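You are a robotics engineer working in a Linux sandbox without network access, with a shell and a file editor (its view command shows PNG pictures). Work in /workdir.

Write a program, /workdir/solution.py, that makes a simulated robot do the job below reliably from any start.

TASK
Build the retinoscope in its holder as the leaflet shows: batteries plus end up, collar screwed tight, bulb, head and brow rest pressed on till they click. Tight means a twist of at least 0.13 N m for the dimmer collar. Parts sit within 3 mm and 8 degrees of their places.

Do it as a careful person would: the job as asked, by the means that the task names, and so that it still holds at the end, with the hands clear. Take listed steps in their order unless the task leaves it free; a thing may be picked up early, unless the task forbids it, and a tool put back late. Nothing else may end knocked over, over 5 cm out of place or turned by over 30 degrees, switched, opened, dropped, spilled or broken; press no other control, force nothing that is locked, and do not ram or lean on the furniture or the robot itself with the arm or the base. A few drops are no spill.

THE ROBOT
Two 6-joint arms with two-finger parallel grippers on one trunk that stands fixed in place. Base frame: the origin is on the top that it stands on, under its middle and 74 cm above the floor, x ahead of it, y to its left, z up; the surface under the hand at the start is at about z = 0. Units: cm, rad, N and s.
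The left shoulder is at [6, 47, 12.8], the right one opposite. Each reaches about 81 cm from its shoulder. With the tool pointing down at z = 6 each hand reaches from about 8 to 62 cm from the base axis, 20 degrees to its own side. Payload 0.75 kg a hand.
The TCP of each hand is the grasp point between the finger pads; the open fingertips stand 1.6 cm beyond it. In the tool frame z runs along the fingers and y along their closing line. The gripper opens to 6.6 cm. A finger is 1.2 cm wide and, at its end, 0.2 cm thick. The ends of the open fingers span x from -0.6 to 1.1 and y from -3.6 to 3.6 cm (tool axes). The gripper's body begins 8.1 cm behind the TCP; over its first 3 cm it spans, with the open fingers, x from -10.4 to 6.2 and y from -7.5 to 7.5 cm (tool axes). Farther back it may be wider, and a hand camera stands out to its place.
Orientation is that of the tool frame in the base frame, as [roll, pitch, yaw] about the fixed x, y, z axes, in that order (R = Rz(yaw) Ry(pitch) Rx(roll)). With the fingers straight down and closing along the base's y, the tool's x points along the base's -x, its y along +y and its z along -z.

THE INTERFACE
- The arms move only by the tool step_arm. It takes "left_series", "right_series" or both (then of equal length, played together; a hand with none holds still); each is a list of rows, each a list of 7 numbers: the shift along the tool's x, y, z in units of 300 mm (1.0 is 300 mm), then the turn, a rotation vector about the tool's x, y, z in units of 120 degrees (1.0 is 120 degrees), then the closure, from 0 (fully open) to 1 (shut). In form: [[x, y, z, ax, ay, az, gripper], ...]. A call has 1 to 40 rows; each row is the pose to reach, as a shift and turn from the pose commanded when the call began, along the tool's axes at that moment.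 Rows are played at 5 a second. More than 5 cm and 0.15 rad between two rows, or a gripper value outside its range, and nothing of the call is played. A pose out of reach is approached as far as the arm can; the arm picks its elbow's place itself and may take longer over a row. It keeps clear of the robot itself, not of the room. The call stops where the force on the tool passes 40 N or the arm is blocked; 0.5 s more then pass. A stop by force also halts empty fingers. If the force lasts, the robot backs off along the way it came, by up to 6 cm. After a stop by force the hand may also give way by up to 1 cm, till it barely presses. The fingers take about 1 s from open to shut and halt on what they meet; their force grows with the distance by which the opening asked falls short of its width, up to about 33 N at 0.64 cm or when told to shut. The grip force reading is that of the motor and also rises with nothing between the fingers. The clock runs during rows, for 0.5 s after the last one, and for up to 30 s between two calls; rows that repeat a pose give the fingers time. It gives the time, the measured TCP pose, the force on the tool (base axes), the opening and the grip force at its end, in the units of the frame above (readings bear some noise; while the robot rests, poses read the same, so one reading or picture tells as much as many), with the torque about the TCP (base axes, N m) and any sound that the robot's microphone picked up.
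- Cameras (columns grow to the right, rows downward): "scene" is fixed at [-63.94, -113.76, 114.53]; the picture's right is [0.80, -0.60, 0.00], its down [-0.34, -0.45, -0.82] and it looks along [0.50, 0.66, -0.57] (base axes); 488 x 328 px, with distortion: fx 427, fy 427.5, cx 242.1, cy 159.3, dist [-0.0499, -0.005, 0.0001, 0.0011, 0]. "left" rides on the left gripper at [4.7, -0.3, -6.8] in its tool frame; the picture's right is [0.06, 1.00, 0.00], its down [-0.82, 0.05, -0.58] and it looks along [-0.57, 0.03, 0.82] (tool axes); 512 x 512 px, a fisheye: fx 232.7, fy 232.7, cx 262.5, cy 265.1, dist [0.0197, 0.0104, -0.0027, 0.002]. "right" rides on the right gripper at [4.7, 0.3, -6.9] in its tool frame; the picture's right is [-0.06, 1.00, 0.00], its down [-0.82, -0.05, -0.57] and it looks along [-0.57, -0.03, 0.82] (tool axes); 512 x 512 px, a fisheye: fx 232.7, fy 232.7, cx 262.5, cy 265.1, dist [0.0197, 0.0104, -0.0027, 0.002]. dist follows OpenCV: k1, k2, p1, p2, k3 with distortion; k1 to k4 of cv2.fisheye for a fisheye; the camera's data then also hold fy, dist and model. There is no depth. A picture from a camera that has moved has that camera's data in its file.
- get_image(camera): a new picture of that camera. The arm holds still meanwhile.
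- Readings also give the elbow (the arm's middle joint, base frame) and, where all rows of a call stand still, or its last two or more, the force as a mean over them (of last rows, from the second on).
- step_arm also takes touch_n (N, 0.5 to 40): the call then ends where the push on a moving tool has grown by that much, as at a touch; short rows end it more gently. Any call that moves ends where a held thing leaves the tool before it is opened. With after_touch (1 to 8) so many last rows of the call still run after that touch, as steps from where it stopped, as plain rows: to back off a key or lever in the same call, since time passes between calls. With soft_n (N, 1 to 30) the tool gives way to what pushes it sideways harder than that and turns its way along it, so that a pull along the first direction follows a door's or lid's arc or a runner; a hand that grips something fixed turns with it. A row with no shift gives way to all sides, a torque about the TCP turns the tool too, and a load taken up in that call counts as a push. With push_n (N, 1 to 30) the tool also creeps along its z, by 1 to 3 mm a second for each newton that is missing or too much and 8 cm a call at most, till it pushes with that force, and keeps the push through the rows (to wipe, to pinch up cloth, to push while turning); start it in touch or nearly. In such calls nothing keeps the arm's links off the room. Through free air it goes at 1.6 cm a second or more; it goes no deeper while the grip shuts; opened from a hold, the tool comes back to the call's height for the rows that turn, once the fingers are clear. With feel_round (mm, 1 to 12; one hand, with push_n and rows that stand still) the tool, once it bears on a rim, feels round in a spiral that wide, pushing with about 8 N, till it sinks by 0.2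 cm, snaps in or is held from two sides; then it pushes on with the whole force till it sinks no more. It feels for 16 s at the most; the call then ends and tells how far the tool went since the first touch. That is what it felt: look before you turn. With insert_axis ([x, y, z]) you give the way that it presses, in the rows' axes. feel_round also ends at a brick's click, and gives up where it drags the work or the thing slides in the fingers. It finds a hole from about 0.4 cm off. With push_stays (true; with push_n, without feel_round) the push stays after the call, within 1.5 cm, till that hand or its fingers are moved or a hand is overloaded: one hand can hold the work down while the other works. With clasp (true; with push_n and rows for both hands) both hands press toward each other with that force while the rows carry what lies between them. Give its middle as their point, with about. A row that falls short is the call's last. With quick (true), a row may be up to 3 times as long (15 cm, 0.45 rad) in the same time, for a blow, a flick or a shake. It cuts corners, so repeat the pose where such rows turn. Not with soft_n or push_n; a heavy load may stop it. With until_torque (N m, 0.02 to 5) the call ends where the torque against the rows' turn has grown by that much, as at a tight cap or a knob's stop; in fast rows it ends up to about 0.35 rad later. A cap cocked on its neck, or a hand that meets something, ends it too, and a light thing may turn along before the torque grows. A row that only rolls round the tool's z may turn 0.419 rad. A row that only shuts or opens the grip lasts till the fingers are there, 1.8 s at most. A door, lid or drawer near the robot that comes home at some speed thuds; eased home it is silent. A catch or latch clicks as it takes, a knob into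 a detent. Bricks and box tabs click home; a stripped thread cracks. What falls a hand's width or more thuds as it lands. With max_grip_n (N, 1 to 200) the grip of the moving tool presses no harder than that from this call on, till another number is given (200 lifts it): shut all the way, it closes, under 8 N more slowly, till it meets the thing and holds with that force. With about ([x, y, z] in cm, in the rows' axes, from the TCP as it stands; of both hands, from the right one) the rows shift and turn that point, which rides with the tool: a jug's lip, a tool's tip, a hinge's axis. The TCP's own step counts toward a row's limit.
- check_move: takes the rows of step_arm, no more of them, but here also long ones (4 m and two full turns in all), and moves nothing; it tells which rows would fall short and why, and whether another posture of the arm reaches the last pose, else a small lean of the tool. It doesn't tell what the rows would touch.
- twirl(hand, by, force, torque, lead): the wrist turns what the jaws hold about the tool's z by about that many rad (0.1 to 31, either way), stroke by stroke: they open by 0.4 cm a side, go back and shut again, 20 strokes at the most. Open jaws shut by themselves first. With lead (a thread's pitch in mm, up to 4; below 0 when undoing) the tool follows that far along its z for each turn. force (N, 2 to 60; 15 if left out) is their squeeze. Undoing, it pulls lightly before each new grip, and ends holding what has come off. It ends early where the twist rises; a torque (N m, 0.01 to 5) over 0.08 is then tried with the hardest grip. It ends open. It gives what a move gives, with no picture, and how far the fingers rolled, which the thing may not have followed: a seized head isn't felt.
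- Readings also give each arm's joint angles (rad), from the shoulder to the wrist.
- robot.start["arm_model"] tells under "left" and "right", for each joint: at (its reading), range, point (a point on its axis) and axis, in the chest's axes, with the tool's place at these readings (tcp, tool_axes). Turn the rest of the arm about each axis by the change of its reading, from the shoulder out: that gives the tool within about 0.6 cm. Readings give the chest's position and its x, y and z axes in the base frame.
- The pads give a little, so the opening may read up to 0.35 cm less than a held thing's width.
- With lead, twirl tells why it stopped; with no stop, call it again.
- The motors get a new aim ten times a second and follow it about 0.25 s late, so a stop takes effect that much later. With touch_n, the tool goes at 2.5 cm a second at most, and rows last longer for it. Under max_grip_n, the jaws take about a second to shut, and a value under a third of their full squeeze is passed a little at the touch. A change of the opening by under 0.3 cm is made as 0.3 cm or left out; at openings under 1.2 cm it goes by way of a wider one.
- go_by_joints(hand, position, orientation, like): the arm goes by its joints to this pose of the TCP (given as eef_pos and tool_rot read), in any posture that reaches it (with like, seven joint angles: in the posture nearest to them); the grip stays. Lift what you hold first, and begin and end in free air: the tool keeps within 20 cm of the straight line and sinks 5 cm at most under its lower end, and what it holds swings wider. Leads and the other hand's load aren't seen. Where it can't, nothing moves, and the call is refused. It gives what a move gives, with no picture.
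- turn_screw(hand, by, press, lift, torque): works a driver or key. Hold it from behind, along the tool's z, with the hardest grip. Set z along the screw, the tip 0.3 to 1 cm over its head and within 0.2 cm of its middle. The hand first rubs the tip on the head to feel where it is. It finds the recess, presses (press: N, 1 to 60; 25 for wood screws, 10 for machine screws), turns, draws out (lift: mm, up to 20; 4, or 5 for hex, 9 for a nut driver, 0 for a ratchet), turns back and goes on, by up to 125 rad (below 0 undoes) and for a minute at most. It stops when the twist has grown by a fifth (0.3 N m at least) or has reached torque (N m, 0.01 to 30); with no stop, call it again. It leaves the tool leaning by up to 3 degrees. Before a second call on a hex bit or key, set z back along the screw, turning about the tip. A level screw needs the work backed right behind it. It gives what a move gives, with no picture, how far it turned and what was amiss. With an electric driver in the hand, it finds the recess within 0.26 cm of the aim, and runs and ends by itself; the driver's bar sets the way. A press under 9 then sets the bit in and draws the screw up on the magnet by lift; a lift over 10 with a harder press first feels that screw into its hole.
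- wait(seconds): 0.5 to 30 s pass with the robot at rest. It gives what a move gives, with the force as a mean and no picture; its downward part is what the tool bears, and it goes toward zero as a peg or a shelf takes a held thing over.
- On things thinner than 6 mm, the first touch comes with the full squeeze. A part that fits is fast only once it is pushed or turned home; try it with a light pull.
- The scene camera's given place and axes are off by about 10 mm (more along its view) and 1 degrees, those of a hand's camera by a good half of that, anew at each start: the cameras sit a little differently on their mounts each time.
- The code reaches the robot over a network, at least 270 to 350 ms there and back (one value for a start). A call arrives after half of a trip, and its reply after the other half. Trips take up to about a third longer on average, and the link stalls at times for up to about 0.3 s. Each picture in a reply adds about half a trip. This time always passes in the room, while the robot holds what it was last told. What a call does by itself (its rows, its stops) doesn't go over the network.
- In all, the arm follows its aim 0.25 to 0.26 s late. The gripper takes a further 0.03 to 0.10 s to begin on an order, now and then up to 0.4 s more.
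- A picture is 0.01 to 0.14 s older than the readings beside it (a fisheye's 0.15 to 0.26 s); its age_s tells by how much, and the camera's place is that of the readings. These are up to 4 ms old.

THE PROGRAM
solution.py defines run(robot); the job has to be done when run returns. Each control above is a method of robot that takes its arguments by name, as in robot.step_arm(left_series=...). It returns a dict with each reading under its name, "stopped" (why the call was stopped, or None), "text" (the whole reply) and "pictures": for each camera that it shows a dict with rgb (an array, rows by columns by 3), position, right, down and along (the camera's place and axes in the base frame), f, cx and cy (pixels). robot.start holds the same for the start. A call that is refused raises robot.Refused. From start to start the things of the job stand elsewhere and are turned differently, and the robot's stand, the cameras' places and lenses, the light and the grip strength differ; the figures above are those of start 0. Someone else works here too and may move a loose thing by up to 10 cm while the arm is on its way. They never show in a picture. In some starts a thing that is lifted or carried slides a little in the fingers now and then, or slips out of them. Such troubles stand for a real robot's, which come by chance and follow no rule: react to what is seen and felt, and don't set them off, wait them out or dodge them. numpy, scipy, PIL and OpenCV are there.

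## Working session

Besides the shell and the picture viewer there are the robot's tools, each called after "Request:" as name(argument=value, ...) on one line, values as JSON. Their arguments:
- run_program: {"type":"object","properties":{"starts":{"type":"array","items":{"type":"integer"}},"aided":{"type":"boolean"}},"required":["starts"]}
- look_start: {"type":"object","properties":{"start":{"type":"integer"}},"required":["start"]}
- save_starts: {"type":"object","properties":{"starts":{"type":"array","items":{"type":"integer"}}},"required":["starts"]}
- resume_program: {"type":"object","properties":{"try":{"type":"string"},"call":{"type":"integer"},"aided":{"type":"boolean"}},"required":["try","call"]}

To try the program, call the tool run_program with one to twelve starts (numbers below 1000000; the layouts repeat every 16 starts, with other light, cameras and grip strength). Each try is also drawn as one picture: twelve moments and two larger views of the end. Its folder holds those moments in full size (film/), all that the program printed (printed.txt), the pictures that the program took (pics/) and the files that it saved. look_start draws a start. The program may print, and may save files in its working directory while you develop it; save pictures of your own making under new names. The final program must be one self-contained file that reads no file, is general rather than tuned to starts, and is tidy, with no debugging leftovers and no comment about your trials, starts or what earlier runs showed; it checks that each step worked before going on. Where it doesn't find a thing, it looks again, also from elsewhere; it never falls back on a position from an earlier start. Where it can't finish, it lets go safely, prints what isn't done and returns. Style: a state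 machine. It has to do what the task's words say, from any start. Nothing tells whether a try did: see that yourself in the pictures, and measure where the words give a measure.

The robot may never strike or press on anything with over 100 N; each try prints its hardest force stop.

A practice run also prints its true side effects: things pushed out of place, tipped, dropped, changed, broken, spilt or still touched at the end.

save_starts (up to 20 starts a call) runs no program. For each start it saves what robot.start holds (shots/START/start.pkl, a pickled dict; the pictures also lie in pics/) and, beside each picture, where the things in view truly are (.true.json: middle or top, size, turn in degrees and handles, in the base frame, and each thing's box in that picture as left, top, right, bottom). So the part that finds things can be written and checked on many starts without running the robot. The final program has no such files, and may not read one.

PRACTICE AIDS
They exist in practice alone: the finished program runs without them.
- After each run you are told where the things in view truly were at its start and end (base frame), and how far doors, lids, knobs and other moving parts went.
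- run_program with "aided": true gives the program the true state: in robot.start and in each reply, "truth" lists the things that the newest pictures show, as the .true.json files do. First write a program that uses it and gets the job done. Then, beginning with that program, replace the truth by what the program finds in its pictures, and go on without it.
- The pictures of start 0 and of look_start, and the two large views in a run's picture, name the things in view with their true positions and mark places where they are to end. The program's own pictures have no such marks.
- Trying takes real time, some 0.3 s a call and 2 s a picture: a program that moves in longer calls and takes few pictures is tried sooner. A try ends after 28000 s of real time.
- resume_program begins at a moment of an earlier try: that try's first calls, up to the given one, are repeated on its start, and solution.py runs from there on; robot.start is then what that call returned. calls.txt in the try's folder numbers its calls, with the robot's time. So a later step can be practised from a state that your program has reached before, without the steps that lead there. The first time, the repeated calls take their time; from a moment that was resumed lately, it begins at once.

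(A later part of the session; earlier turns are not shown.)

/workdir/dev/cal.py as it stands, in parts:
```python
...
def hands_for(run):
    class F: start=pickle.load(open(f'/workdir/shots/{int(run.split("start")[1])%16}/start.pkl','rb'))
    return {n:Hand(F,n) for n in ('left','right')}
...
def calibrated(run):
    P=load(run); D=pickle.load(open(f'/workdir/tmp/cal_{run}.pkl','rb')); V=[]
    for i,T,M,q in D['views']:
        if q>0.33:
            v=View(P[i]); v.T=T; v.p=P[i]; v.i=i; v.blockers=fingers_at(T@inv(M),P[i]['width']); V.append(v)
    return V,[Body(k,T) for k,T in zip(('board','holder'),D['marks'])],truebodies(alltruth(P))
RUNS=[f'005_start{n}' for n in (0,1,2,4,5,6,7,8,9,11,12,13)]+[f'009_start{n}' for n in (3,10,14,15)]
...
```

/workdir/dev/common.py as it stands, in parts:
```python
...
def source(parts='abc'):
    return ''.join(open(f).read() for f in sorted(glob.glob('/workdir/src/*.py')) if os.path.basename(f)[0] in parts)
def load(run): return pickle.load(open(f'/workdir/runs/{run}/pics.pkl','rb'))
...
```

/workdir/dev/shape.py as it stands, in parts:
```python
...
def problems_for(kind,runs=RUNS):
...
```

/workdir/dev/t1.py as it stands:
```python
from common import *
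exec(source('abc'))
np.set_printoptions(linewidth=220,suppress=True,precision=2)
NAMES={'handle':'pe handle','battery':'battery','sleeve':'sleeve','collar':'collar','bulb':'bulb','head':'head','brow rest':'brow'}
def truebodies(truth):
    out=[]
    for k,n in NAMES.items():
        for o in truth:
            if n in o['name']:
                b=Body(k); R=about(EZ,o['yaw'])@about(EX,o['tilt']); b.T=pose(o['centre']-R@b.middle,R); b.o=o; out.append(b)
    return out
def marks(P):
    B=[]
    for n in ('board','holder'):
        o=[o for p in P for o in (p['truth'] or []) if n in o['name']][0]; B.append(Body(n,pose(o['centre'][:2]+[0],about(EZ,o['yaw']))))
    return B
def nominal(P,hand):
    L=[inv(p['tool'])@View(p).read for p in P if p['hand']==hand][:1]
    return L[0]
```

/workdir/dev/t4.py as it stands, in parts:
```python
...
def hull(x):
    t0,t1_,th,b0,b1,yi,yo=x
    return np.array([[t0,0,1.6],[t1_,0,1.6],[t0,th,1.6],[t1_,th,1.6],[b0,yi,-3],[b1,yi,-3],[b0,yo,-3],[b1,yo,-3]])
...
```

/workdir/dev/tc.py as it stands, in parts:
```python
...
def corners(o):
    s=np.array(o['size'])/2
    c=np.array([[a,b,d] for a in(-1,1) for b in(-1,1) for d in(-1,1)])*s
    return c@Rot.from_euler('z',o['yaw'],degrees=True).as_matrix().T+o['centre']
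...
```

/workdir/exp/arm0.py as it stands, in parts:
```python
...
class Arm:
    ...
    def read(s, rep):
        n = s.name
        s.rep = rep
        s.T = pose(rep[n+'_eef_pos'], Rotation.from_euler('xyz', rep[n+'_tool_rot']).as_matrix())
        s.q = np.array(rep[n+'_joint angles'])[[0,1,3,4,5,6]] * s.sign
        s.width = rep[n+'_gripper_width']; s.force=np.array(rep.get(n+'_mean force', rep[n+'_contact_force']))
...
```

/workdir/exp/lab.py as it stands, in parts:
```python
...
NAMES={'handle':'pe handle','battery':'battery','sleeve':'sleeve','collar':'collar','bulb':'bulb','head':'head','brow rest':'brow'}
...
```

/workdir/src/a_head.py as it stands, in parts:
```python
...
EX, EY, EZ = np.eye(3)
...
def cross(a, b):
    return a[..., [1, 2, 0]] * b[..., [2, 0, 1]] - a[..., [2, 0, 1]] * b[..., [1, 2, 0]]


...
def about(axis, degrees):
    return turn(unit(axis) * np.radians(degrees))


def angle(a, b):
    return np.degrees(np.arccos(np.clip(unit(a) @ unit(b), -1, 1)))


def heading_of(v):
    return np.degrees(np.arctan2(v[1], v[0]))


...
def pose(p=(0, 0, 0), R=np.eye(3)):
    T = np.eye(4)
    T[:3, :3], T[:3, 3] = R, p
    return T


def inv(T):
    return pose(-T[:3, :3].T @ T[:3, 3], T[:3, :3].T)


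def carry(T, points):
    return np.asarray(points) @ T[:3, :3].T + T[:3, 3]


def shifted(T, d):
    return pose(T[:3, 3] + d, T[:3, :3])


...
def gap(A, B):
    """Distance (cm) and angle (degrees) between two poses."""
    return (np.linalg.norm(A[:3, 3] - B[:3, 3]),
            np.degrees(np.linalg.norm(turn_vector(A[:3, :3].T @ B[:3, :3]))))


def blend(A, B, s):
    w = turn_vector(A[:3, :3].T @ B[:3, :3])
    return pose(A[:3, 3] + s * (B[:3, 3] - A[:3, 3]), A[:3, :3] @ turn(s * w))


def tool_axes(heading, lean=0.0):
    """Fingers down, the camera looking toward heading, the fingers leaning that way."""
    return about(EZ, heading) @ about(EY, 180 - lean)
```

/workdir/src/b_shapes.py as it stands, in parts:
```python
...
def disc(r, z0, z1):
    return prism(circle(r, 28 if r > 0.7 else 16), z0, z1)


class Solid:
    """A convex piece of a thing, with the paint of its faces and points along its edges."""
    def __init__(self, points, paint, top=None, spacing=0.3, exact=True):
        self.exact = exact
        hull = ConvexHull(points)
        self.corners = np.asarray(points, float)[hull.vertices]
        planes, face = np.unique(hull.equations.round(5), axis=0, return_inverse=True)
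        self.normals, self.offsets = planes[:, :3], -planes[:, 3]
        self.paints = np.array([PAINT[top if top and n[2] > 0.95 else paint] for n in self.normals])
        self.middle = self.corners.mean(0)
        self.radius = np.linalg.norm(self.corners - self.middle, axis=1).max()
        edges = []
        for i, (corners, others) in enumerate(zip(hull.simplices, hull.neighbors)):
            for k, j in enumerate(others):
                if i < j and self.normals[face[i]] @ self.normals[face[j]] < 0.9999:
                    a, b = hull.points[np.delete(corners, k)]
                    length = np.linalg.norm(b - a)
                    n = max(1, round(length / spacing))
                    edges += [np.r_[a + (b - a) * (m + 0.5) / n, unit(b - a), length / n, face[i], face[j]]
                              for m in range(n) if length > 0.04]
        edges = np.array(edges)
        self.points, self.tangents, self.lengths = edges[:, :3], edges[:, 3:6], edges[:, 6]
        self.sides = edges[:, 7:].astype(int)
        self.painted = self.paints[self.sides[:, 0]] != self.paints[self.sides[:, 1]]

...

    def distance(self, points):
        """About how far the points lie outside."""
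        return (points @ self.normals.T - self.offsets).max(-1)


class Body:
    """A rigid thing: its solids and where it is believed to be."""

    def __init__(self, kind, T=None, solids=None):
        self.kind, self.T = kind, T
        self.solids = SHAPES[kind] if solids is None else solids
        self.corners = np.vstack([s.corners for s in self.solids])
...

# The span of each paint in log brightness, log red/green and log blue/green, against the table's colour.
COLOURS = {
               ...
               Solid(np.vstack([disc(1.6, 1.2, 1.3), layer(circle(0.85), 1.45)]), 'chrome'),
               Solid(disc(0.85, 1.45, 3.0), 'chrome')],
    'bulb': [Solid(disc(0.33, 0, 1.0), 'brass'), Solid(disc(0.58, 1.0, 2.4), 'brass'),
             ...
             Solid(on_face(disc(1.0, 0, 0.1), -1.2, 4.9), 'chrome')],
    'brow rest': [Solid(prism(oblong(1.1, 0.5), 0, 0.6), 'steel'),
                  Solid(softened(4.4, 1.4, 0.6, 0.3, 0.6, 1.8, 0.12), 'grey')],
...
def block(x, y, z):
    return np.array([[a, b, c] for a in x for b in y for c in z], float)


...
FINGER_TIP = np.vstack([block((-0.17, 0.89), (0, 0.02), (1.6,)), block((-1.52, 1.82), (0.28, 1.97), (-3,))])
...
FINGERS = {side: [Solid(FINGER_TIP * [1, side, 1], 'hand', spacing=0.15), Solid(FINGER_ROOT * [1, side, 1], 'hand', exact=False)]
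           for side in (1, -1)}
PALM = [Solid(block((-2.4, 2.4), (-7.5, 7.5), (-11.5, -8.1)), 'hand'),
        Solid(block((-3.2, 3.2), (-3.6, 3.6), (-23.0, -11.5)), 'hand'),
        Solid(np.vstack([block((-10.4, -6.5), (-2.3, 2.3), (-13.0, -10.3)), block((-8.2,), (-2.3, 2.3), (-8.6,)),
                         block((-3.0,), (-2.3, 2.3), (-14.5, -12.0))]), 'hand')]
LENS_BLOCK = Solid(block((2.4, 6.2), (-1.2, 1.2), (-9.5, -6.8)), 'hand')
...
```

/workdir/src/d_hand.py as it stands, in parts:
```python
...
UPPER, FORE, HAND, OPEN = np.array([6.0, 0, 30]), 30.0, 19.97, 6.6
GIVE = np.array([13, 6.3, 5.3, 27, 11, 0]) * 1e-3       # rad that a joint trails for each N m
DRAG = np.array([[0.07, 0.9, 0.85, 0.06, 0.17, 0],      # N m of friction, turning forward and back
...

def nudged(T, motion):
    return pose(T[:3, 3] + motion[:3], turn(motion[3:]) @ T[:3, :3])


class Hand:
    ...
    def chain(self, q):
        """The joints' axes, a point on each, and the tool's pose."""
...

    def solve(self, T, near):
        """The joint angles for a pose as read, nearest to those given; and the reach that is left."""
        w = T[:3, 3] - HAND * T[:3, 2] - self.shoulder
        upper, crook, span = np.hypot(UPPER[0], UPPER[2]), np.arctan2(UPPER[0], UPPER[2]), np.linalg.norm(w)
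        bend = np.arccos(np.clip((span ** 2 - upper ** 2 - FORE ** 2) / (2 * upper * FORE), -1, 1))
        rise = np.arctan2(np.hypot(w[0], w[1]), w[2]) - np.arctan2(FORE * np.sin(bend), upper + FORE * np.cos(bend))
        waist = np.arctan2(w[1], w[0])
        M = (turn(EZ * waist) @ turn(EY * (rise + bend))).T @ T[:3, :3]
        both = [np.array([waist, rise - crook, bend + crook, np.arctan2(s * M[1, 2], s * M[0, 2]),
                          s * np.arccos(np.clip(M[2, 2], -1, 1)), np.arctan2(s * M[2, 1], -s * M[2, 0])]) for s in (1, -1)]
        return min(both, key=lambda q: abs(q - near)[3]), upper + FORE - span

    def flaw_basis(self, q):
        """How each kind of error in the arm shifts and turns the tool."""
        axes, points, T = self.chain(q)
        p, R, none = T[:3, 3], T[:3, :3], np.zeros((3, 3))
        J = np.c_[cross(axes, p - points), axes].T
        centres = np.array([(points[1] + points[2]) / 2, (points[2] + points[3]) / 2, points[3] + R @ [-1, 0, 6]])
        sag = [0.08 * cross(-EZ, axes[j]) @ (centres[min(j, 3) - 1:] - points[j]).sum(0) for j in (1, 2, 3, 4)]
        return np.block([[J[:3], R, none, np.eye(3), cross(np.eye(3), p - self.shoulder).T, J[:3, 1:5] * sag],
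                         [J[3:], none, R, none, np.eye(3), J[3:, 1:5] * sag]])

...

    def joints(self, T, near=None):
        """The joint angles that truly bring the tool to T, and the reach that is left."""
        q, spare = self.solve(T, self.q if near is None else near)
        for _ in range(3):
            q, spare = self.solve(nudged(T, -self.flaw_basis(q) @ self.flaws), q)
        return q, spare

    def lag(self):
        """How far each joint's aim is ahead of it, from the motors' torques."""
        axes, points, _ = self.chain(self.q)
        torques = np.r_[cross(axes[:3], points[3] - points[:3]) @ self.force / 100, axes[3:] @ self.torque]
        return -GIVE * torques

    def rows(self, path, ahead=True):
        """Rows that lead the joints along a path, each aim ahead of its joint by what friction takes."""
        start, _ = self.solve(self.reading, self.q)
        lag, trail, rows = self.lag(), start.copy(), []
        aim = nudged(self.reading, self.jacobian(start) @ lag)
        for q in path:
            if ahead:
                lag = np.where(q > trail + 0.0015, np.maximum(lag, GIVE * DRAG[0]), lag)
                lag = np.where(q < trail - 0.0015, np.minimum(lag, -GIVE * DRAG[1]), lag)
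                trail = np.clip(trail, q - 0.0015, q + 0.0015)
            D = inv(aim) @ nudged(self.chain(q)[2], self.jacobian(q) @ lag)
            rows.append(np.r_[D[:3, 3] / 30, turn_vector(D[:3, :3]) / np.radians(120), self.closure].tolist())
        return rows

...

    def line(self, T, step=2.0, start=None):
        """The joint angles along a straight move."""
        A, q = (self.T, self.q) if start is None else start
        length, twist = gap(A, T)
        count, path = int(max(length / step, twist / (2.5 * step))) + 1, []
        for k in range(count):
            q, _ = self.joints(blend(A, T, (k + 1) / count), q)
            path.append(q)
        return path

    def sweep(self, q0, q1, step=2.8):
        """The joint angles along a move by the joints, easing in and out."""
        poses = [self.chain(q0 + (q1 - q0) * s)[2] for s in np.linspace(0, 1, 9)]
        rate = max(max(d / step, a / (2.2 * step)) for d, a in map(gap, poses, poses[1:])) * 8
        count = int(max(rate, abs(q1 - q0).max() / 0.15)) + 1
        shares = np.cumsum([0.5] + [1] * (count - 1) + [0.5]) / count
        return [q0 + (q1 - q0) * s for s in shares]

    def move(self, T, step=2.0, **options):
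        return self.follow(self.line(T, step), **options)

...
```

```bash
cd /workdir; python3 - <<'E'
p='src/d_hand.py'; s=open(p).read()
a=s.index("    def solve(self, T, near):"); b=s.index("    def flaw_basis")
s=s[:a]+'''    def solve(self, T):
        """The joint angles for poses as read, with the wrist bent forward; out of reach the elbow is straight."""
        w = T[..., :3, 3] - HAND * T[..., :3, 2] - self.shoulder
        upper, span = np.linalg.norm(UPPER), np.linalg.norm(w, axis=-1)
        bend = np.arccos(np.clip((span ** 2 - upper ** 2 - FORE ** 2) / (2 * upper * FORE), -1, 1))
        rise = np.arccos(w[..., 2] / span) - np.arctan2(FORE * np.sin(bend), upper + FORE * np.cos(bend))
        waist = np.arctan2(w[..., 1], w[..., 0])
        x, y, z = np.moveaxis(T[..., :3, :3], -2, 0)
        c, s = np.cos(waist)[..., None], np.sin(waist)[..., None]
        x, y = c * x + s * y, c * y - s * x
        c, s = np.cos(rise + bend)[..., None], np.sin(rise + bend)[..., None]
        x, z = c * x - s * z, c * z + s * x
        return np.stack([waist, rise - CROOK, bend + CROOK, np.arctan2(y[..., 2], x[..., 2]),
                         np.arccos(np.clip(z[..., 2], -1, 1)), np.arctan2(z[..., 1], -z[..., 0])], -1)

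    def strain(self, T):
        """How awkward poses are: near the end of the reach, a straight wrist or a joint's stop."""
        q = self.solve(T) - self.flaws[:6]
        room = np.minimum(q - self.limits[:, 0], self.limits[:, 1] - q).min(-1)
        return dearth(q[..., 2] - CROOK, 0.3, 0.65) + dearth(q[..., 4], 0.3, 0.65) + dearth(room, 0.12, 0.4) \\
            + dearth(-abs(q[..., 3]), -2.3, -1.5)

'''+s[b:]
a=s.index("    def joints(self, T, near=None):"); b=s.index("    def lag(self)")
s=s[:a]+'''    def joints(self, T):
        """The joint angles that truly bring the tool to T."""
        q = self.solve(T)
        for _ in range(3):
            q = self.solve(nudged(T, -self.flaw_basis(q) @ self.flaws))
        return q

'''+s[b:]
s=s.replace("start, _ = self.solve(self.reading, self.q)","start = self.solve(self.reading)")
a=s.index("    def line(self"); b=s.index("    def sweep(")
s=s[:a]+'''    def line(self, T, step=2.0):
        """The joint angles along a straight move."""
        length, twist = gap(self.T, T)
        count = int(max(length / step, twist / (2.5 * step))) + 1
        return [self.joints(blend(self.T, T, (k + 1) / count)) for k in range(count)]

'''+s[b:]
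s=s.replace("GIVE = np.array","CROOK = np.arctan2(UPPER[0], UPPER[2])\nGIVE = np.array",1)
s=s.replace('''def nudged(''','''def dearth(value, least, ample):
    """A cost that is 0 where value is ample, 1 where it is the least allowed, and endless below that."""
    return np.where(value < least, np.inf, np.maximum((ample - value) / (ample - least), 0) ** 2)


def nudged(''',1)
open(p,'w').write(s)

p='src/b_shapes.py'; s=open(p).read()
s=s.replace("""        self.corners = np.asarray(points, float)[hull.vertices]
""","""        self.corners, self.triangles = hull.points[hull.vertices], hull.points[hull.simplices]
""")
s=s.replace('''        return (points @ self.normals.T - self.offsets).max(-1)
''','''        return (points @ self.normals.T - self.offsets).max(-1)

    def skin(self, spacing):
        """Points all over the surface."""
        n = int(3 * self.radius / spacing) + 2
        shares = np.array([(i, j, n - i - j) for i in range(n + 1) for j in range(n + 1 - i)]) / n
        points = np.vstack([self.corners, (shares @ self.triangles).reshape(-1, 3)])
        return np.vstack([self.corners, points[np.unique(np.round(points / spacing), axis=0, return_index=True)[1]]])
''')
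a=s.index("    def distance(self, points):\n        local"); b=s.index("# The span of each paint")
s=s[:a]+'''    def distance(self, points, within=3.0):
        """How far the points lie outside, as far as that is less than within."""
        distance = np.full(len(points), within)
        near = np.flatnonzero(((points - self.centre) ** 2).sum(1) < (self.radius + within) ** 2)
        local = carry(inv(self.T), points[near])
        for s in self.solids:
            close = ((local > s.corners.min(0) - within) & (local < s.corners.max(0) + within)).all(1)
            distance[near[close]] = np.minimum(distance[near[close]], s.distance(local[close]))
        return distance


'''+s[b:]
s=s.replace("""Solid(disc(0.85, 1.45, 3.0), 'chrome')],""","""Solid(disc(0.85, 1.45, 3.0), 'chrome'), Solid(disc(1.6, -0.005, 0), 'red', exact=False)],""")
s+='''SHAPES['leaflet'] = [Solid(np.vstack([block((39, 70), (0,), (0,)), block((34, 70), (-27, 27), (0,)),
                                      block((52, 70), (-27, 27), (27,))]), 'room', spacing=9)]
'''
s=s.replace("""[Solid(np.vstack([block((39, 70), (0,), (0,)), block((34, 70), (-27, 27), (0,)),
                                      block((52, 70), (-27, 27), (27,))]), 'room', spacing=9)]""","""[Solid(np.vstack([block((39.5, 70), (0,), (0,)), block((34.5, 70), (y,), (0,)), block((57, 70), (0,), (27,)),
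                                      block((52, 70), (y,), (27,))]), 'room', spacing=9) for y in (-28, 28)]""")
open(p,'w').write(s)
E
cat > src/e_plan.py <<'E'


# ---------------------------------------------------------------- planning

# Where pads may bear on a part: from and to along its axis, and its width across y and x (one for a round place).
GRIPS = {'handle': [(5.0, 10.8, (3.2,))], 'battery': [(2.0, 4.8, (2.6,))], 'sleeve': [(0.0, 3.0, (2.8,))],
         'collar': [(1.5, 3.0, (1.7,)), (0.0, 1.2, (3.84,))], 'bulb': [(1.0, 2.4, (1.16,))],
         'head': [(3.0, 6.8, (2.45, 3.0))], 'brow rest': [(0.7, 1.7, (1.4, 4.4))]}
FOLDS = {'handle': 6, 'head': 1, 'brow rest': 1}
# How a part can rest on the table, as turns about its x and y.
RESTS = {'handle': [(0, 0), (0, 90)], 'battery': [(0, 0), (90, 0)], 'sleeve': [(0, 0), (90, 0)],
         'collar': [(0, 0), (120, 0), (180, 0)], 'bulb': [(90, 0)],
         'head': [(0, 0), (92, 0), (-90, 0), (0, 90), (0, -90), (180, 0)], 'brow rest': [(90, 0), (-90, 0), (180, 0)]}
STAGES = [(28, -3), (29, -14), (30, 8), (27, -25), (8, -4)]
PLAY, HOVER, REGRASP, STUCK = 1.3, 6.0, 2.5, 60.0

FINGER_SKIN = np.vstack([FINGERS[1][0].skin(0.55), FINGERS[1][1].skin(1.3)])
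BULK_SKIN = np.vstack([s.skin(spacing) for s, spacing in zip(PALM + [LENS_BLOCK], (1.7, 2.4, 1.7, 1.3))])
TIP_CORNERS = FINGER_TIP[:4]
BULK_CORNERS = np.vstack([s.corners for s in PALM + [LENS_BLOCK]])


def finger_points(widths, points=FINGER_SKIN):
    right = points + np.asarray(widths, float)[:, None, None] * EY / 2
    return np.concatenate([right, right * [1, -1, 1]], 1)


def spread(poses, points):
    return points @ np.swapaxes(poses[..., :3, :3], -1, -2) + poses[..., None, :3, 3]


def raised(poses, height):
    poses = poses.copy()
    poses[..., 2, 3] += height
    return poses


def room_for(points, bodies, within=3.0):
    """For each set of points, how far it stays from the table and the bodies."""
    flat = points.reshape(-1, 3)
    return np.min([flat[:, 2]] + [b.distance(flat, within) for b in bodies], axis=0).reshape(points.shape[:-1]).min(-1)


def arm_points(hand, q):
    """Points along the middle of the upper arm and the forearm."""
    _, (shoulder, _, elbow, wrist, _, _), _ = hand.chain(q)
    s = np.linspace(0, 1, 9)[:, None]
    return np.vstack([shoulder + s * (elbow - shoulder), elbow + s * (wrist - elbow)])


def twins(kind, T):
    """The poses in which the part looks as it does at T."""
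    count = FOLDS.get(kind, 24)
    poses = [T @ pose(R=about(EZ, 360 * k / count)) for k in range(count)]
    return np.array(poses + [P @ pose([0, 0, 3], about(EX, 180)) for P in poses if kind == 'sleeve'])


def resting(kind, R, x, y, floor=0.0):
    """The part turned by R, with its middle over x, y, standing on floor."""
    body = Body(kind)
    middle = R @ body.middle
    return pose([x - middle[0], y - middle[1], floor - (body.corners @ R[2]).min()], R)


def grasps(kind, T):
    """Tool poses in the part's frame that pinch it from above as it is at T, with their widths and costs."""
    level = heading_of(T[2]) if abs(T[2, 2]) < 0.998 else 0.0
    found = []
    for low, high, widths in GRIPS[kind]:
        line = np.linspace(low, high, round((high - low) / 0.05))[:, None] * EZ
        heights = np.linspace(high - 0.15, max(low, high - 2.4) + 0.3, 4).tolist() + [low + 0.8] * (high - low > 5)
        for k, heading in enumerate(level + np.arange(0, 360, 15) if len(widths) == 1 else (0, 90, 180, 270)):
            for lean in range(-180, 180, 10 if abs(T[2, 2]) > 0.9 else 5):
                R = tool_axes(heading, lean)
                if abs(T[2, :3] @ R[:, 1]) < 0.2 + 0.1 * (len(widths) > 1) and T[2, :3] @ R[:, 2] < -0.62:
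                    found += [(pose(h * EZ - R @ [0.33, 0, depth], R), widths[k % len(widths)], line)
                              for h in heights for depth in ((0.4,) if abs(lean) < 25 else (0.2, 0.7, 1.1))]
    if not found:
        return np.zeros((0, 4, 4)), np.zeros(0), np.zeros(0)
    poses, widths, lines = zip(*found)
    costs = []
    for G, line in zip(poses, lines):
        x, _, z = ((line - G[:3, 3]) @ G[:3, :3]).T
        costs.append(0.05 * ((z < 1.45) & (z > -1.2) & (abs(x - 0.33) < 0.4 + 0.25 * (1.6 - z))).sum())
    costs = 1.5 * dearth(np.array(costs), 0.4, 1.9)
    keep = np.isfinite(costs)
    return np.array(poses)[keep], np.array(widths)[keep], costs[keep]


class Leg:
    """One carry of a part by one hand: the grasps and goals that there are, and the best of them."""

    def __init__(self, hand, kind, start, choices, goals, entry, others):
        self.hand, self.kind, self.start, self.goals, self.entry, self.others = hand, kind, start, goals, entry, others
        self.final = entry > 0
        poses, widths, costs = choices
        picks = start @ poses
        costs = costs + hand.strain(picks) + hand.strain(raised(picks, 4)) / 2 + self.floor_cost(picks, widths)
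        costs += 0 * hand.strain(picks @ pose([0, 0, -HOVER])).clip(0, 1) + (1 + picks[:, 2, 2]) * 1.5
        keep = np.isfinite(costs + hand.strain(picks @ pose([0, 0, -HOVER])))
        self.poses, self.widths = poses[keep], widths[keep]
        places = goals @ self.poses[:, None]
        lean = -places[..., 2, 0]
        self.costs = costs[keep, None] + hand.strain(places) + hand.strain(raised(places, entry + 2.5)) / 2
        self.costs += np.where((abs(places[..., 2, 1]) < 0.2) & (places[..., 2, 2] < -0.3), 0, np.inf)
        self.costs += 4 * (1 + places[..., 2, 2]) + 0.6 * self.final * dearth(lean, -1, 0.3)
        self.cost = self.costs.min(initial=np.inf)

    def floor_cost(self, tools, widths):
        tips = spread(tools, finger_points(widths, TIP_CORNERS))[..., 2].min(-1)
        return np.where((tips > 0.1) & (spread(tools, BULK_CORNERS)[..., 2].min(-1) > 0.7), 0, np.inf)

    def crowding(self, tools, widths, offsets):
        """What it costs for the hand to come to these poses by way of the offsets."""
        fingers = np.min([room_for(spread(tools, finger_points(widths + play)), self.others, 1) for play in (0, PLAY)], 0)
        bulk = room_for(spread(tools, BULK_SKIN), self.others)
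        cost = dearth(fingers, 0.1, 0.35) + dearth(bulk, 0.6, 1.6)
        for i in np.flatnonzero(np.isfinite(cost)):
            way = np.array([offset(tools[i]) for offset in offsets])
            passing = room_for(spread(way, np.vstack([finger_points([widths[i] + PLAY])[0], BULK_SKIN])), self.others, 1)
            cost[i] += dearth(passing.min(), 0.1, 0.6) + dearth(self.hand_room(tools[i]), 0.5, 3)
        return cost

    def hand_room(self, tool):
        arm = arm_points(self.hand, self.hand.solve(tool))
        own = np.linalg.norm(carry(tool, BULK_SKIN)[:, None] - arm[9:-1], axis=-1).min() - 3.5
        return min(own, room_for(arm[None, 3:], self.others, 8)[0] - 4)

    def choose(self, bound):
        """Try the cheapest grasps against the things around, till the best one is known or costs more than bound."""
        picked, placed = np.zeros(len(self.costs), bool), np.zeros(self.costs.shape, bool)
        part, up = Body(self.kind, pose()), [lambda T, h=h: raised(T, h) for h in (1.5, 4)]
        while self.cost < bound:
            goal = self.costs.argmin(1)
            best = self.costs[np.arange(len(goal)), goal]
            order = np.argsort(best)
            if placed[order[0], goal[order[0]]]:
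                self.grasp, self.width, self.goal = self.poses[order[0]], self.widths[order[0]], self.goals[goal[order[0]]]
                return self.cost
            batch = order[(best[order] < bound) & ~placed[order, goal[order]]][:16]
            new = batch[~picked[batch]]
            if len(new):
                own = np.concatenate([finger_points(self.widths[new] + 0.5), np.tile(BULK_SKIN, (len(new), 1, 1))], 1)
                own = part.distance(spread(self.poses[new], own).reshape(-1, 3), 1).reshape(len(new), -1).min(1)
                back = [lambda T, d=d: T @ pose([0, 0, -d]) for d in (1.5, 3.5, HOVER)]
                self.costs[new] += (self.crowding(self.start @ self.poses[new], self.widths[new], up + back)
                                    + dearth(own, 0.1, 0.24))[:, None]
                picked[new] = True
            batch = batch[self.costs[batch, goal[batch]] < bound]
            if len(batch):
                extra = self.crowding(self.goals[goal[batch]] @ self.poses[batch], self.widths[batch], up)
                self.costs[batch, goal[batch]] += extra
                placed[batch, goal[batch]] = True
                for i in batch[~np.isfinite(extra) & (placed[batch].sum(1) > 1)]:
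                    self.costs[i] = np.inf
            self.cost = self.costs.min()
        return np.inf


def cheapest(legs, bound=STUCK):
    best = None
    for leg in sorted(legs, key=lambda leg: leg.cost):
        if leg.choose(bound) < bound:
            best, bound = leg, leg.cost
    return best


def stagings(part, others):
    """Sets of poses in which the part could be put down on the bare table, to be taken anew."""
    spots = [(x, y) for x, y in STAGES if room_for(np.array([[[x, y, 9.0]]]), [], 9)[0] and
             min(b.distance(np.array([[x, y, 0.5]]), 9)[0] for b in others) > part.radius + 1.5][:3]
    for rx, ry in RESTS[part.kind]:
        R = about(EX, rx) @ about(EY, ry)
        if angle(R[:, 2], EZ) < angle(part.axis, EZ) + 25 or part.kind in ('bulb', 'brow rest') and rx < 180:
            for x, y in spots:
                for yaw in range(0, 360, 30 if rx or ry or part.kind in FOLDS else 360):
                    yield twins(part.kind, resting(part.kind, about(EZ, yaw) @ R, x, y))


def plan(hands, part, goals, entry, others):
    """The next leg on the part's way to one of the goals: straight there, or to the table for a better grasp."""
    choices = grasps(part.kind, part.T)
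    direct = cheapest([Leg(h, part.kind, part.T, choices, goals, entry, others) for h in hands])
    best, bound = direct, direct.cost if direct else STUCK + angle(part.axis, EZ)
    if bound < REGRASP + 1.5:
        return best
    options, known = [], {}
    for stage in stagings(part, others):
        firsts = [Leg(h, part.kind, part.T, choices, stage, 0, others) for h in hands]
        if np.isfinite(min(leg.cost for leg in firsts)):
            attitude = tuple(stage[0][2, :3].round(2))
            if attitude not in known:
                known[attitude] = grasps(part.kind, stage[0])
            seconds = [Leg(h, part.kind, stage[0], known[attitude], goals, entry, others) for h in hands]
            stuck = STUCK + angle(stage[0][:3, 2], EZ)
            options.append((min(leg.cost for leg in firsts) / 2 + min(stuck, *(leg.cost for leg in seconds)),
                            len(options), firsts, seconds, stuck))
    tried = 0
    for least, _, firsts, seconds, stuck in sorted(options):
        if least + REGRASP > bound or best is not None and tried > 5:
            break
        first = cheapest(firsts)
        if first:
            second, tried = cheapest(seconds), tried + 1
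            total = REGRASP + first.cost / 2 + (second.cost if second else stuck)
            if total < bound:
                best, bound, first.then = first, total, second
    return best
E
cat > dev/layouts.py <<'E'
from shape import *
out={}
for kind in NAMES:
    for G,bel,run,b in problems_for(kind): out.setdefault(int(run.split('start')[1]),[]).append((kind,b.T))
for run in RUNS: out[int(run.split('start')[1])][:0]=[(b.kind,b.T) for b in calibrated(run)[1]]
pickle.dump(out,open('tmp/layouts.pkl','wb'))
E
python3 dev/layouts.py
cat > dev/tp.py <<'E'
from cal import *
exec(source('e'))
LAY=pickle.load(open('tmp/layouts.pkl','rb'))
HOME={'handle':(1.2,2.2),'battery':(9.8,2.2),'collar':(11.3,0.7),'bulb':(13.0,1.0),'sleeve':(12.4,3.8),'head':(14.0,1.5),'brow rest':(20.2,0.6)}
def text(l):
    P=l.start@l.grasp; Q=l.goal@l.grasp; f=lambda T:'%4d/%3d'%(heading_of(cross(T[:3,1],EZ)),np.degrees(np.arctan2(-T[2,0],-T[2,2])))
    return '%s %s->%s c%.1f'%(l.hand.name[0],f(P),f(Q),l.cost)
for n in (map(int,sys.argv[1:]) if sys.argv[1:] else range(16)):
    H=list(hands_for(f'start{n}').values()); B=[Body(k,T) for k,T in LAY[n]]; holder=B[1]; fixed=[Body('mast',pose()),Body('leaflet',pose())]
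    print('--',n)
    for kind in ('handle','battery','battery','collar','bulb','sleeve','head','brow rest'):
        part=[b for b in B if b.kind==kind and not hasattr(b,'done')][0]; z,entry=HOME[kind]; t=time.time()
        goal=holder.T@pose([0,0,z]); l=plan(H,part,twins(kind,goal),entry,fixed+[b for b in B if b is not part])
        print('  %-9s tilt %3d %4.1fs'%(kind,angle(part.axis,EZ),time.time()-t),'NONE' if l is None else text(l)+('' if l.final else '  THEN tilt %d '%angle(l.goal[:3,2],EZ)+(text(l.then) if l.then else 'stuck')))
        part.T=goal if kind!='battery' else shifted(goal,[0,0,-4]); part.done=1
E
time python3 dev/tp.py 0 3
```

```text
-- 0
  handle    tilt  86  0.7s NONE
  battery   tilt   0 38.9s NONE
  battery   tilt   0 55.2s NONE
  collar    tilt   0 21.7s NONE
  bulb      tilt  90  0.7s NONE
  sleeve    tilt  89 40.3s NONE
  head      tilt  90  0.0s NONE
  brow rest tilt  89  0.5s NONE
-- 3
  handle    tilt   0 16.4s NONE
  battery   tilt   0 44.8s NONE
  battery   tilt   0 25.9s NONE
  collar    tilt   0 32.1s NONE
  bulb      tilt  88  0.9s NONE
  sleeve    tilt   0 23.0s NONE
  head      tilt   0 31.5s NONE
  brow rest tilt   0  0.7s NONE
real	5m34.127s
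user	5m31.588s
sys	0m0.264s
```

```bash
cd /workdir; cat > tmp/d1.py <<'E'
import sys; sys.path.insert(0,'dev'); sys.argv=['x','99']
src=open('dev/tp.py').read().split('for n in (map')[0]; exec(src)
H=hands_for('start3'); B=[Body(k,T) for k,T in LAY[3]]; part=[b for b in B if b.kind=='battery'][0]; others=[Body('mast',pose()),Body('leaflet',pose())]+[b for b in B if b is not part]
t=time.time(); ch=grasps('battery',part.T); print(len(ch[0]),time.time()-t, len(FINGER_SKIN),len(BULK_SKIN))
t=time.time(); l=Leg(H['right'],'battery',part.T,ch,twins('battery',B[1].T@pose([0,0,9.8])),2.2,others); print(l.cost,l.costs.shape,time.time()-t)
i,j=np.unravel_index(l.costs.argmin(),l.costs.shape); T=part.T@l.poses[i]; print(T.round(2))
arm=arm_points(l.hand,l.hand.solve(T)); print(np.linalg.norm(carry(T,BULK_SKIN)[:,None]-arm[9:-1],axis=-1).min(0), room_for(arm[None,3:],others,8))
t=time.time(); print(room_for(spread(T[None],finger_points([2.6])),others,1),room_for(spread(T[None],BULK_SKIN),others),time.time()-t)
E
timeout 100 python3 tmp/d1.py
```

```text
2208 0.07050466537475586 210 269
0.03194955734138624 (1956, 24) 0.06132912635803223
[[  0.91   0.42   0.     5.22]
 [  0.42  -0.91   0.   -19.42]
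 [  0.     0.    -1.     4.55]
 [  0.     0.     0.     1.  ]]
[24.59 20.84 17.11 13.38  9.67  6.    2.58  1.  ] [8.]
[1.] [3.] 0.002719402313232422
```

```bash
cd /workdir; python3 - <<'E'
p='src/e_plan.py'; s=open(p).read()
s=s.replace("own = np.linalg.norm(carry(tool, BULK_SKIN)[:, None] - arm[9:-1], axis=-1).min() - 3.5","own = np.linalg.norm(carry(tool, PALM[2].corners)[:, None] - arm[9:], axis=-1).min() - 3.5")
s=s.replace("        costs += 0 * hand.strain(picks @ pose([0, 0, -HOVER])).clip(0, 1) + (1 + picks[:, 2, 2]) * 1.5\n","        costs += 1.5 * (1 + picks[:, 2, 2])\n")
s=s.replace("        while self.cost < bound:\n","        for _ in range(40):\n            if not self.cost < bound:\n                break\n")
open(p,'w').write(s)
E
(timeout 500 python3 dev/tp.py 0 1 2 3 4 5 6 7 > tmp/p1.txt & timeout 500 python3 dev/tp.py 8 9 10 11 12 13 14 15 > tmp/p2.txt; wait); cat tmp/p1.txt tmp/p2.txt | grep -v 'tilt   0  0\.[0-9]s . .*c[01]\..$'
```

```text
-- 0
  handle    tilt  86  0.6s NONE
  battery   tilt   0 19.2s NONE
  battery   tilt   0 24.4s NONE
  collar    tilt   0  5.1s NONE
  bulb      tilt  90  0.6s NONE
  sleeve    tilt  89 35.7s NONE
  head      tilt  90  0.0s NONE
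  brow rest tilt  89  0.4s NONE
-- 1
  handle    tilt   0  4.9s NONE
  battery   tilt   0  4.6s NONE
  battery   tilt  94  1.3s NONE
  collar    tilt  17  6.4s NONE
  bulb      tilt  90  0.7s NONE
  sleeve    tilt   0 10.6s NONE
  head      tilt  89  0.0s NONE
  brow rest tilt  90  0.5s NONE
-- 2
  handle    tilt   0  6.1s NONE
  battery   tilt   0 17.3s NONE
  battery   tilt   0 13.1s NONE
  collar    tilt   0 10.7s NONE
  bulb      tilt   0  3.1s NONE
  sleeve    tilt   0  6.3s NONE
  head      tilt  90  0.0s NONE
  brow rest tilt  88  0.4s NONE
-- 3
  handle    tilt   0  6.0s NONE
  battery   tilt   0 19.3s NONE
  battery   tilt   0  9.5s NONE
  collar    tilt   0 10.2s NONE
  bulb      tilt  88  0.7s NONE
  sleeve    tilt   0  9.0s NONE
  head      tilt   0 27.3s NONE
  brow rest tilt   0  0.6s NONE
-- 4
  handle    tilt   0  6.5s NONE
  battery   tilt  93 28.2s NONE
  battery   tilt   0  9.1s NONE
  collar    tilt   0 11.7s NONE
  bulb      tilt   0  3.8s NONE
  sleeve    tilt   0  6.5s NONE
  head      tilt   2  1.0s NONE
  brow rest tilt  89  0.5s NONE
-- 5
  handle    tilt   0  6.7s NONE
  battery   tilt   0 18.6s NONE
  battery   tilt   0 17.6s NONE
  collar    tilt   0 15.0s NONE
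  bulb      tilt  91  0.9s NONE
  sleeve    tilt   0  6.5s NONE
  head      tilt 101  0.2s NONE
  brow rest tilt   0  0.6s NONE
-- 6
  handle    tilt  90  0.9s NONE
  battery   tilt   0 18.5s NONE
  battery   tilt   0  9.7s NONE
  collar    tilt   0 10.2s NONE
  bulb      tilt  91  0.7s NONE
  sleeve    tilt   0  5.0s NONE
  head      tilt   0  0.4s NONE
  brow rest tilt   0  0.3s NONE
-- 7
  handle    tilt  79  0.4s NONE
  battery   tilt   0  6.0s NONE
  battery   tilt   0  2.9s NONE
  collar    tilt   0  9.8s NONE
  bulb      tilt  90  0.7s NONE
  sleeve    tilt  89 26.0s NONE
  head      tilt   0  1.0s NONE
  brow rest tilt  90  0.3s NONE
-- 8
  handle    tilt  90  0.7s NONE
  battery   tilt   0  8.2s NONE
  battery   tilt  93  9.9s NONE
  collar    tilt   0  6.9s NONE
  bulb      tilt  90  0.5s NONE
  sleeve    tilt   0  5.8s NONE
  head      tilt  91  0.0s NONE
  brow rest tilt  89  0.3s NONE
-- 9
  handle    tilt   0  6.1s NONE
  battery   tilt   0 20.1s NONE
  battery   tilt   0 22.1s NONE
  collar    tilt  21  7.6s NONE
  bulb      tilt   0  3.9s NONE
  sleeve    tilt   0  6.3s NONE
  head      tilt  91  0.1s NONE
  brow rest tilt 178  0.8s NONE
-- 10
  handle    tilt   0  6.1s NONE
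  battery   tilt   0  9.6s NONE
  battery   tilt   0  6.4s NONE
  collar    tilt   0  7.4s NONE
  bulb      tilt  91  0.7s NONE
  sleeve    tilt   0  4.1s NONE
  head      tilt   0  1.0s NONE
  brow rest tilt  89  0.3s NONE
-- 11
  handle    tilt   0  6.3s NONE
  battery   tilt   0  6.0s NONE
  battery   tilt  93  0.5s NONE
  collar    tilt   0  6.6s NONE
  bulb      tilt  90  0.4s NONE
  sleeve    tilt   0  3.1s NONE
  head      tilt   0  0.9s NONE
  brow rest tilt 108  2.9s NONE
-- 12
  handle    tilt   0  4.0s NONE
  battery   tilt   0 11.3s NONE
  battery   tilt   0  8.7s NONE
  collar    tilt   0  7.1s NONE
  bulb      tilt  97  8.5s NONE
  sleeve    tilt   0  5.7s NONE
  head      tilt   0 24.7s NONE
  brow rest tilt  89  0.5s NONE
-- 13
  handle    tilt   0  6.5s NONE
  battery   tilt   0 15.0s NONE
  battery   tilt   0 16.2s NONE
  collar    tilt   0 10.7s NONE
  bulb      tilt  89  0.5s NONE
  sleeve    tilt   0  4.6s NONE
  head      tilt  88  0.0s NONE
  brow rest tilt  91  0.3s NONE
-- 14
  handle    tilt   0  6.5s NONE
  battery   tilt   0 14.0s NONE
  battery   tilt   0 14.8s NONE
  collar    tilt   0 12.2s NONE
  bulb      tilt  90  0.4s NONE
  sleeve    tilt   0  6.1s NONE
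  head      tilt   0  0.7s NONE
  brow rest tilt   0  0.5s NONE
-- 15
  handle    tilt   0  6.6s NONE
  battery   tilt   0 10.3s NONE
  battery   tilt   0 10.1s NONE
  collar    tilt   0 14.6s NONE
  bulb      tilt  90  0.5s NONE
  sleeve    tilt   0  4.3s NONE
  head      tilt  90  0.2s NONE
  brow rest tilt  90  0.4s NONE<string>:106: RuntimeWarning: invalid value encountered in multiply
<string>:106: RuntimeWarning: invalid value encountered in multiply
```

```bash
cd /workdir; sed -i 's/0.6 \* self.final \* dearth(lean, -1, 0.3)/0.6 * self.final * dearth(lean, -1.1, 0.3)/' src/e_plan.py; cat >> tmp/d1.py <<'E'
up=[lambda T, h=h: raised(T, h) for h in (1.5, 4)]
print('room',l.hand_room(T),l.crowding(T[None],l.widths[[i]],up), 'goal',l.crowding((l.goals[j]@l.poses[i])[None],l.widths[[i]],up))
G=l.goals[j]@l.poses[i]; print(l.hand_room(G),[(b.kind,room_for(arm_points(l.hand,l.hand.solve(G))[None,3:],[b],8)) for b in others[:3]])
own = np.concatenate([finger_points(l.widths[[i]] + 0.5), np.tile(BULK_SKIN, (1, 1, 1))], 1); print(Body('battery',pose()).distance(spread(l.poses[[i]],own).reshape(-1,3),1).min())
print(l.choose(60))
E
sed -i 's/^i,j=\(.*\); print(T.round(2))/i,j=\1/' tmp/d1.py; timeout 100 python3 tmp/d1.py | tail -4
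```

```text
room 3.1491277623459606 [0.] goal [0.06]
2.396011540882135 [('mast', array([8.])), ('leaflet', array([8.])), ('board', array([8.]))]
0
inf
```

```bash
cd /workdir; sed -i 's/distance = np.full(len(points), within)/distance = np.full(len(points), float(within))/' src/b_shapes.py; timeout 200 python3 dev/tp.py 0 3
```

```text
-- 0
  handle    tilt  86  0.2s l   65/-51-> -40/ 35 c1.3
  battery   tilt   0  0.4s r   74/  9->  54/  9 c0.1
  battery   tilt   0  0.4s r   68/  9->  54/  9 c0.1
  collar    tilt   0  2.2s l  -86/ 49->  -5/ 49 c3.1
  bulb      tilt  90  0.5s NONE
  sleeve    tilt  89  0.6s r -173/-45->  39/ 44 c1.7
  head      tilt  90  3.3s r  101/-30-> 119/ 60 c2.9  THEN tilt 0 l   29/  0->-170/  0 c0.1
  brow rest tilt  89  0.3s NONE
-- 3
  handle    tilt   0  0.2s r  -60/  0->-130/  0 c0.0
  battery   tilt   0  0.7s r -154/  0-> 169/  0 c0.0
  battery   tilt   0  0.7s r -169/  0-> 169/  0 c0.0
  collar    tilt   0  1.4s r  104/  0-> 169/  0 c0.4
  bulb      tilt  88  0.6s NONE
  sleeve    tilt   0  0.6s r  104/  0-> 169/  0 c0.0
  head      tilt   0  0.1s r    0/  0-> 109/  0 c0.0
  brow rest tilt   0  0.1s r    0/  9-> 109/  9 c0.6
```

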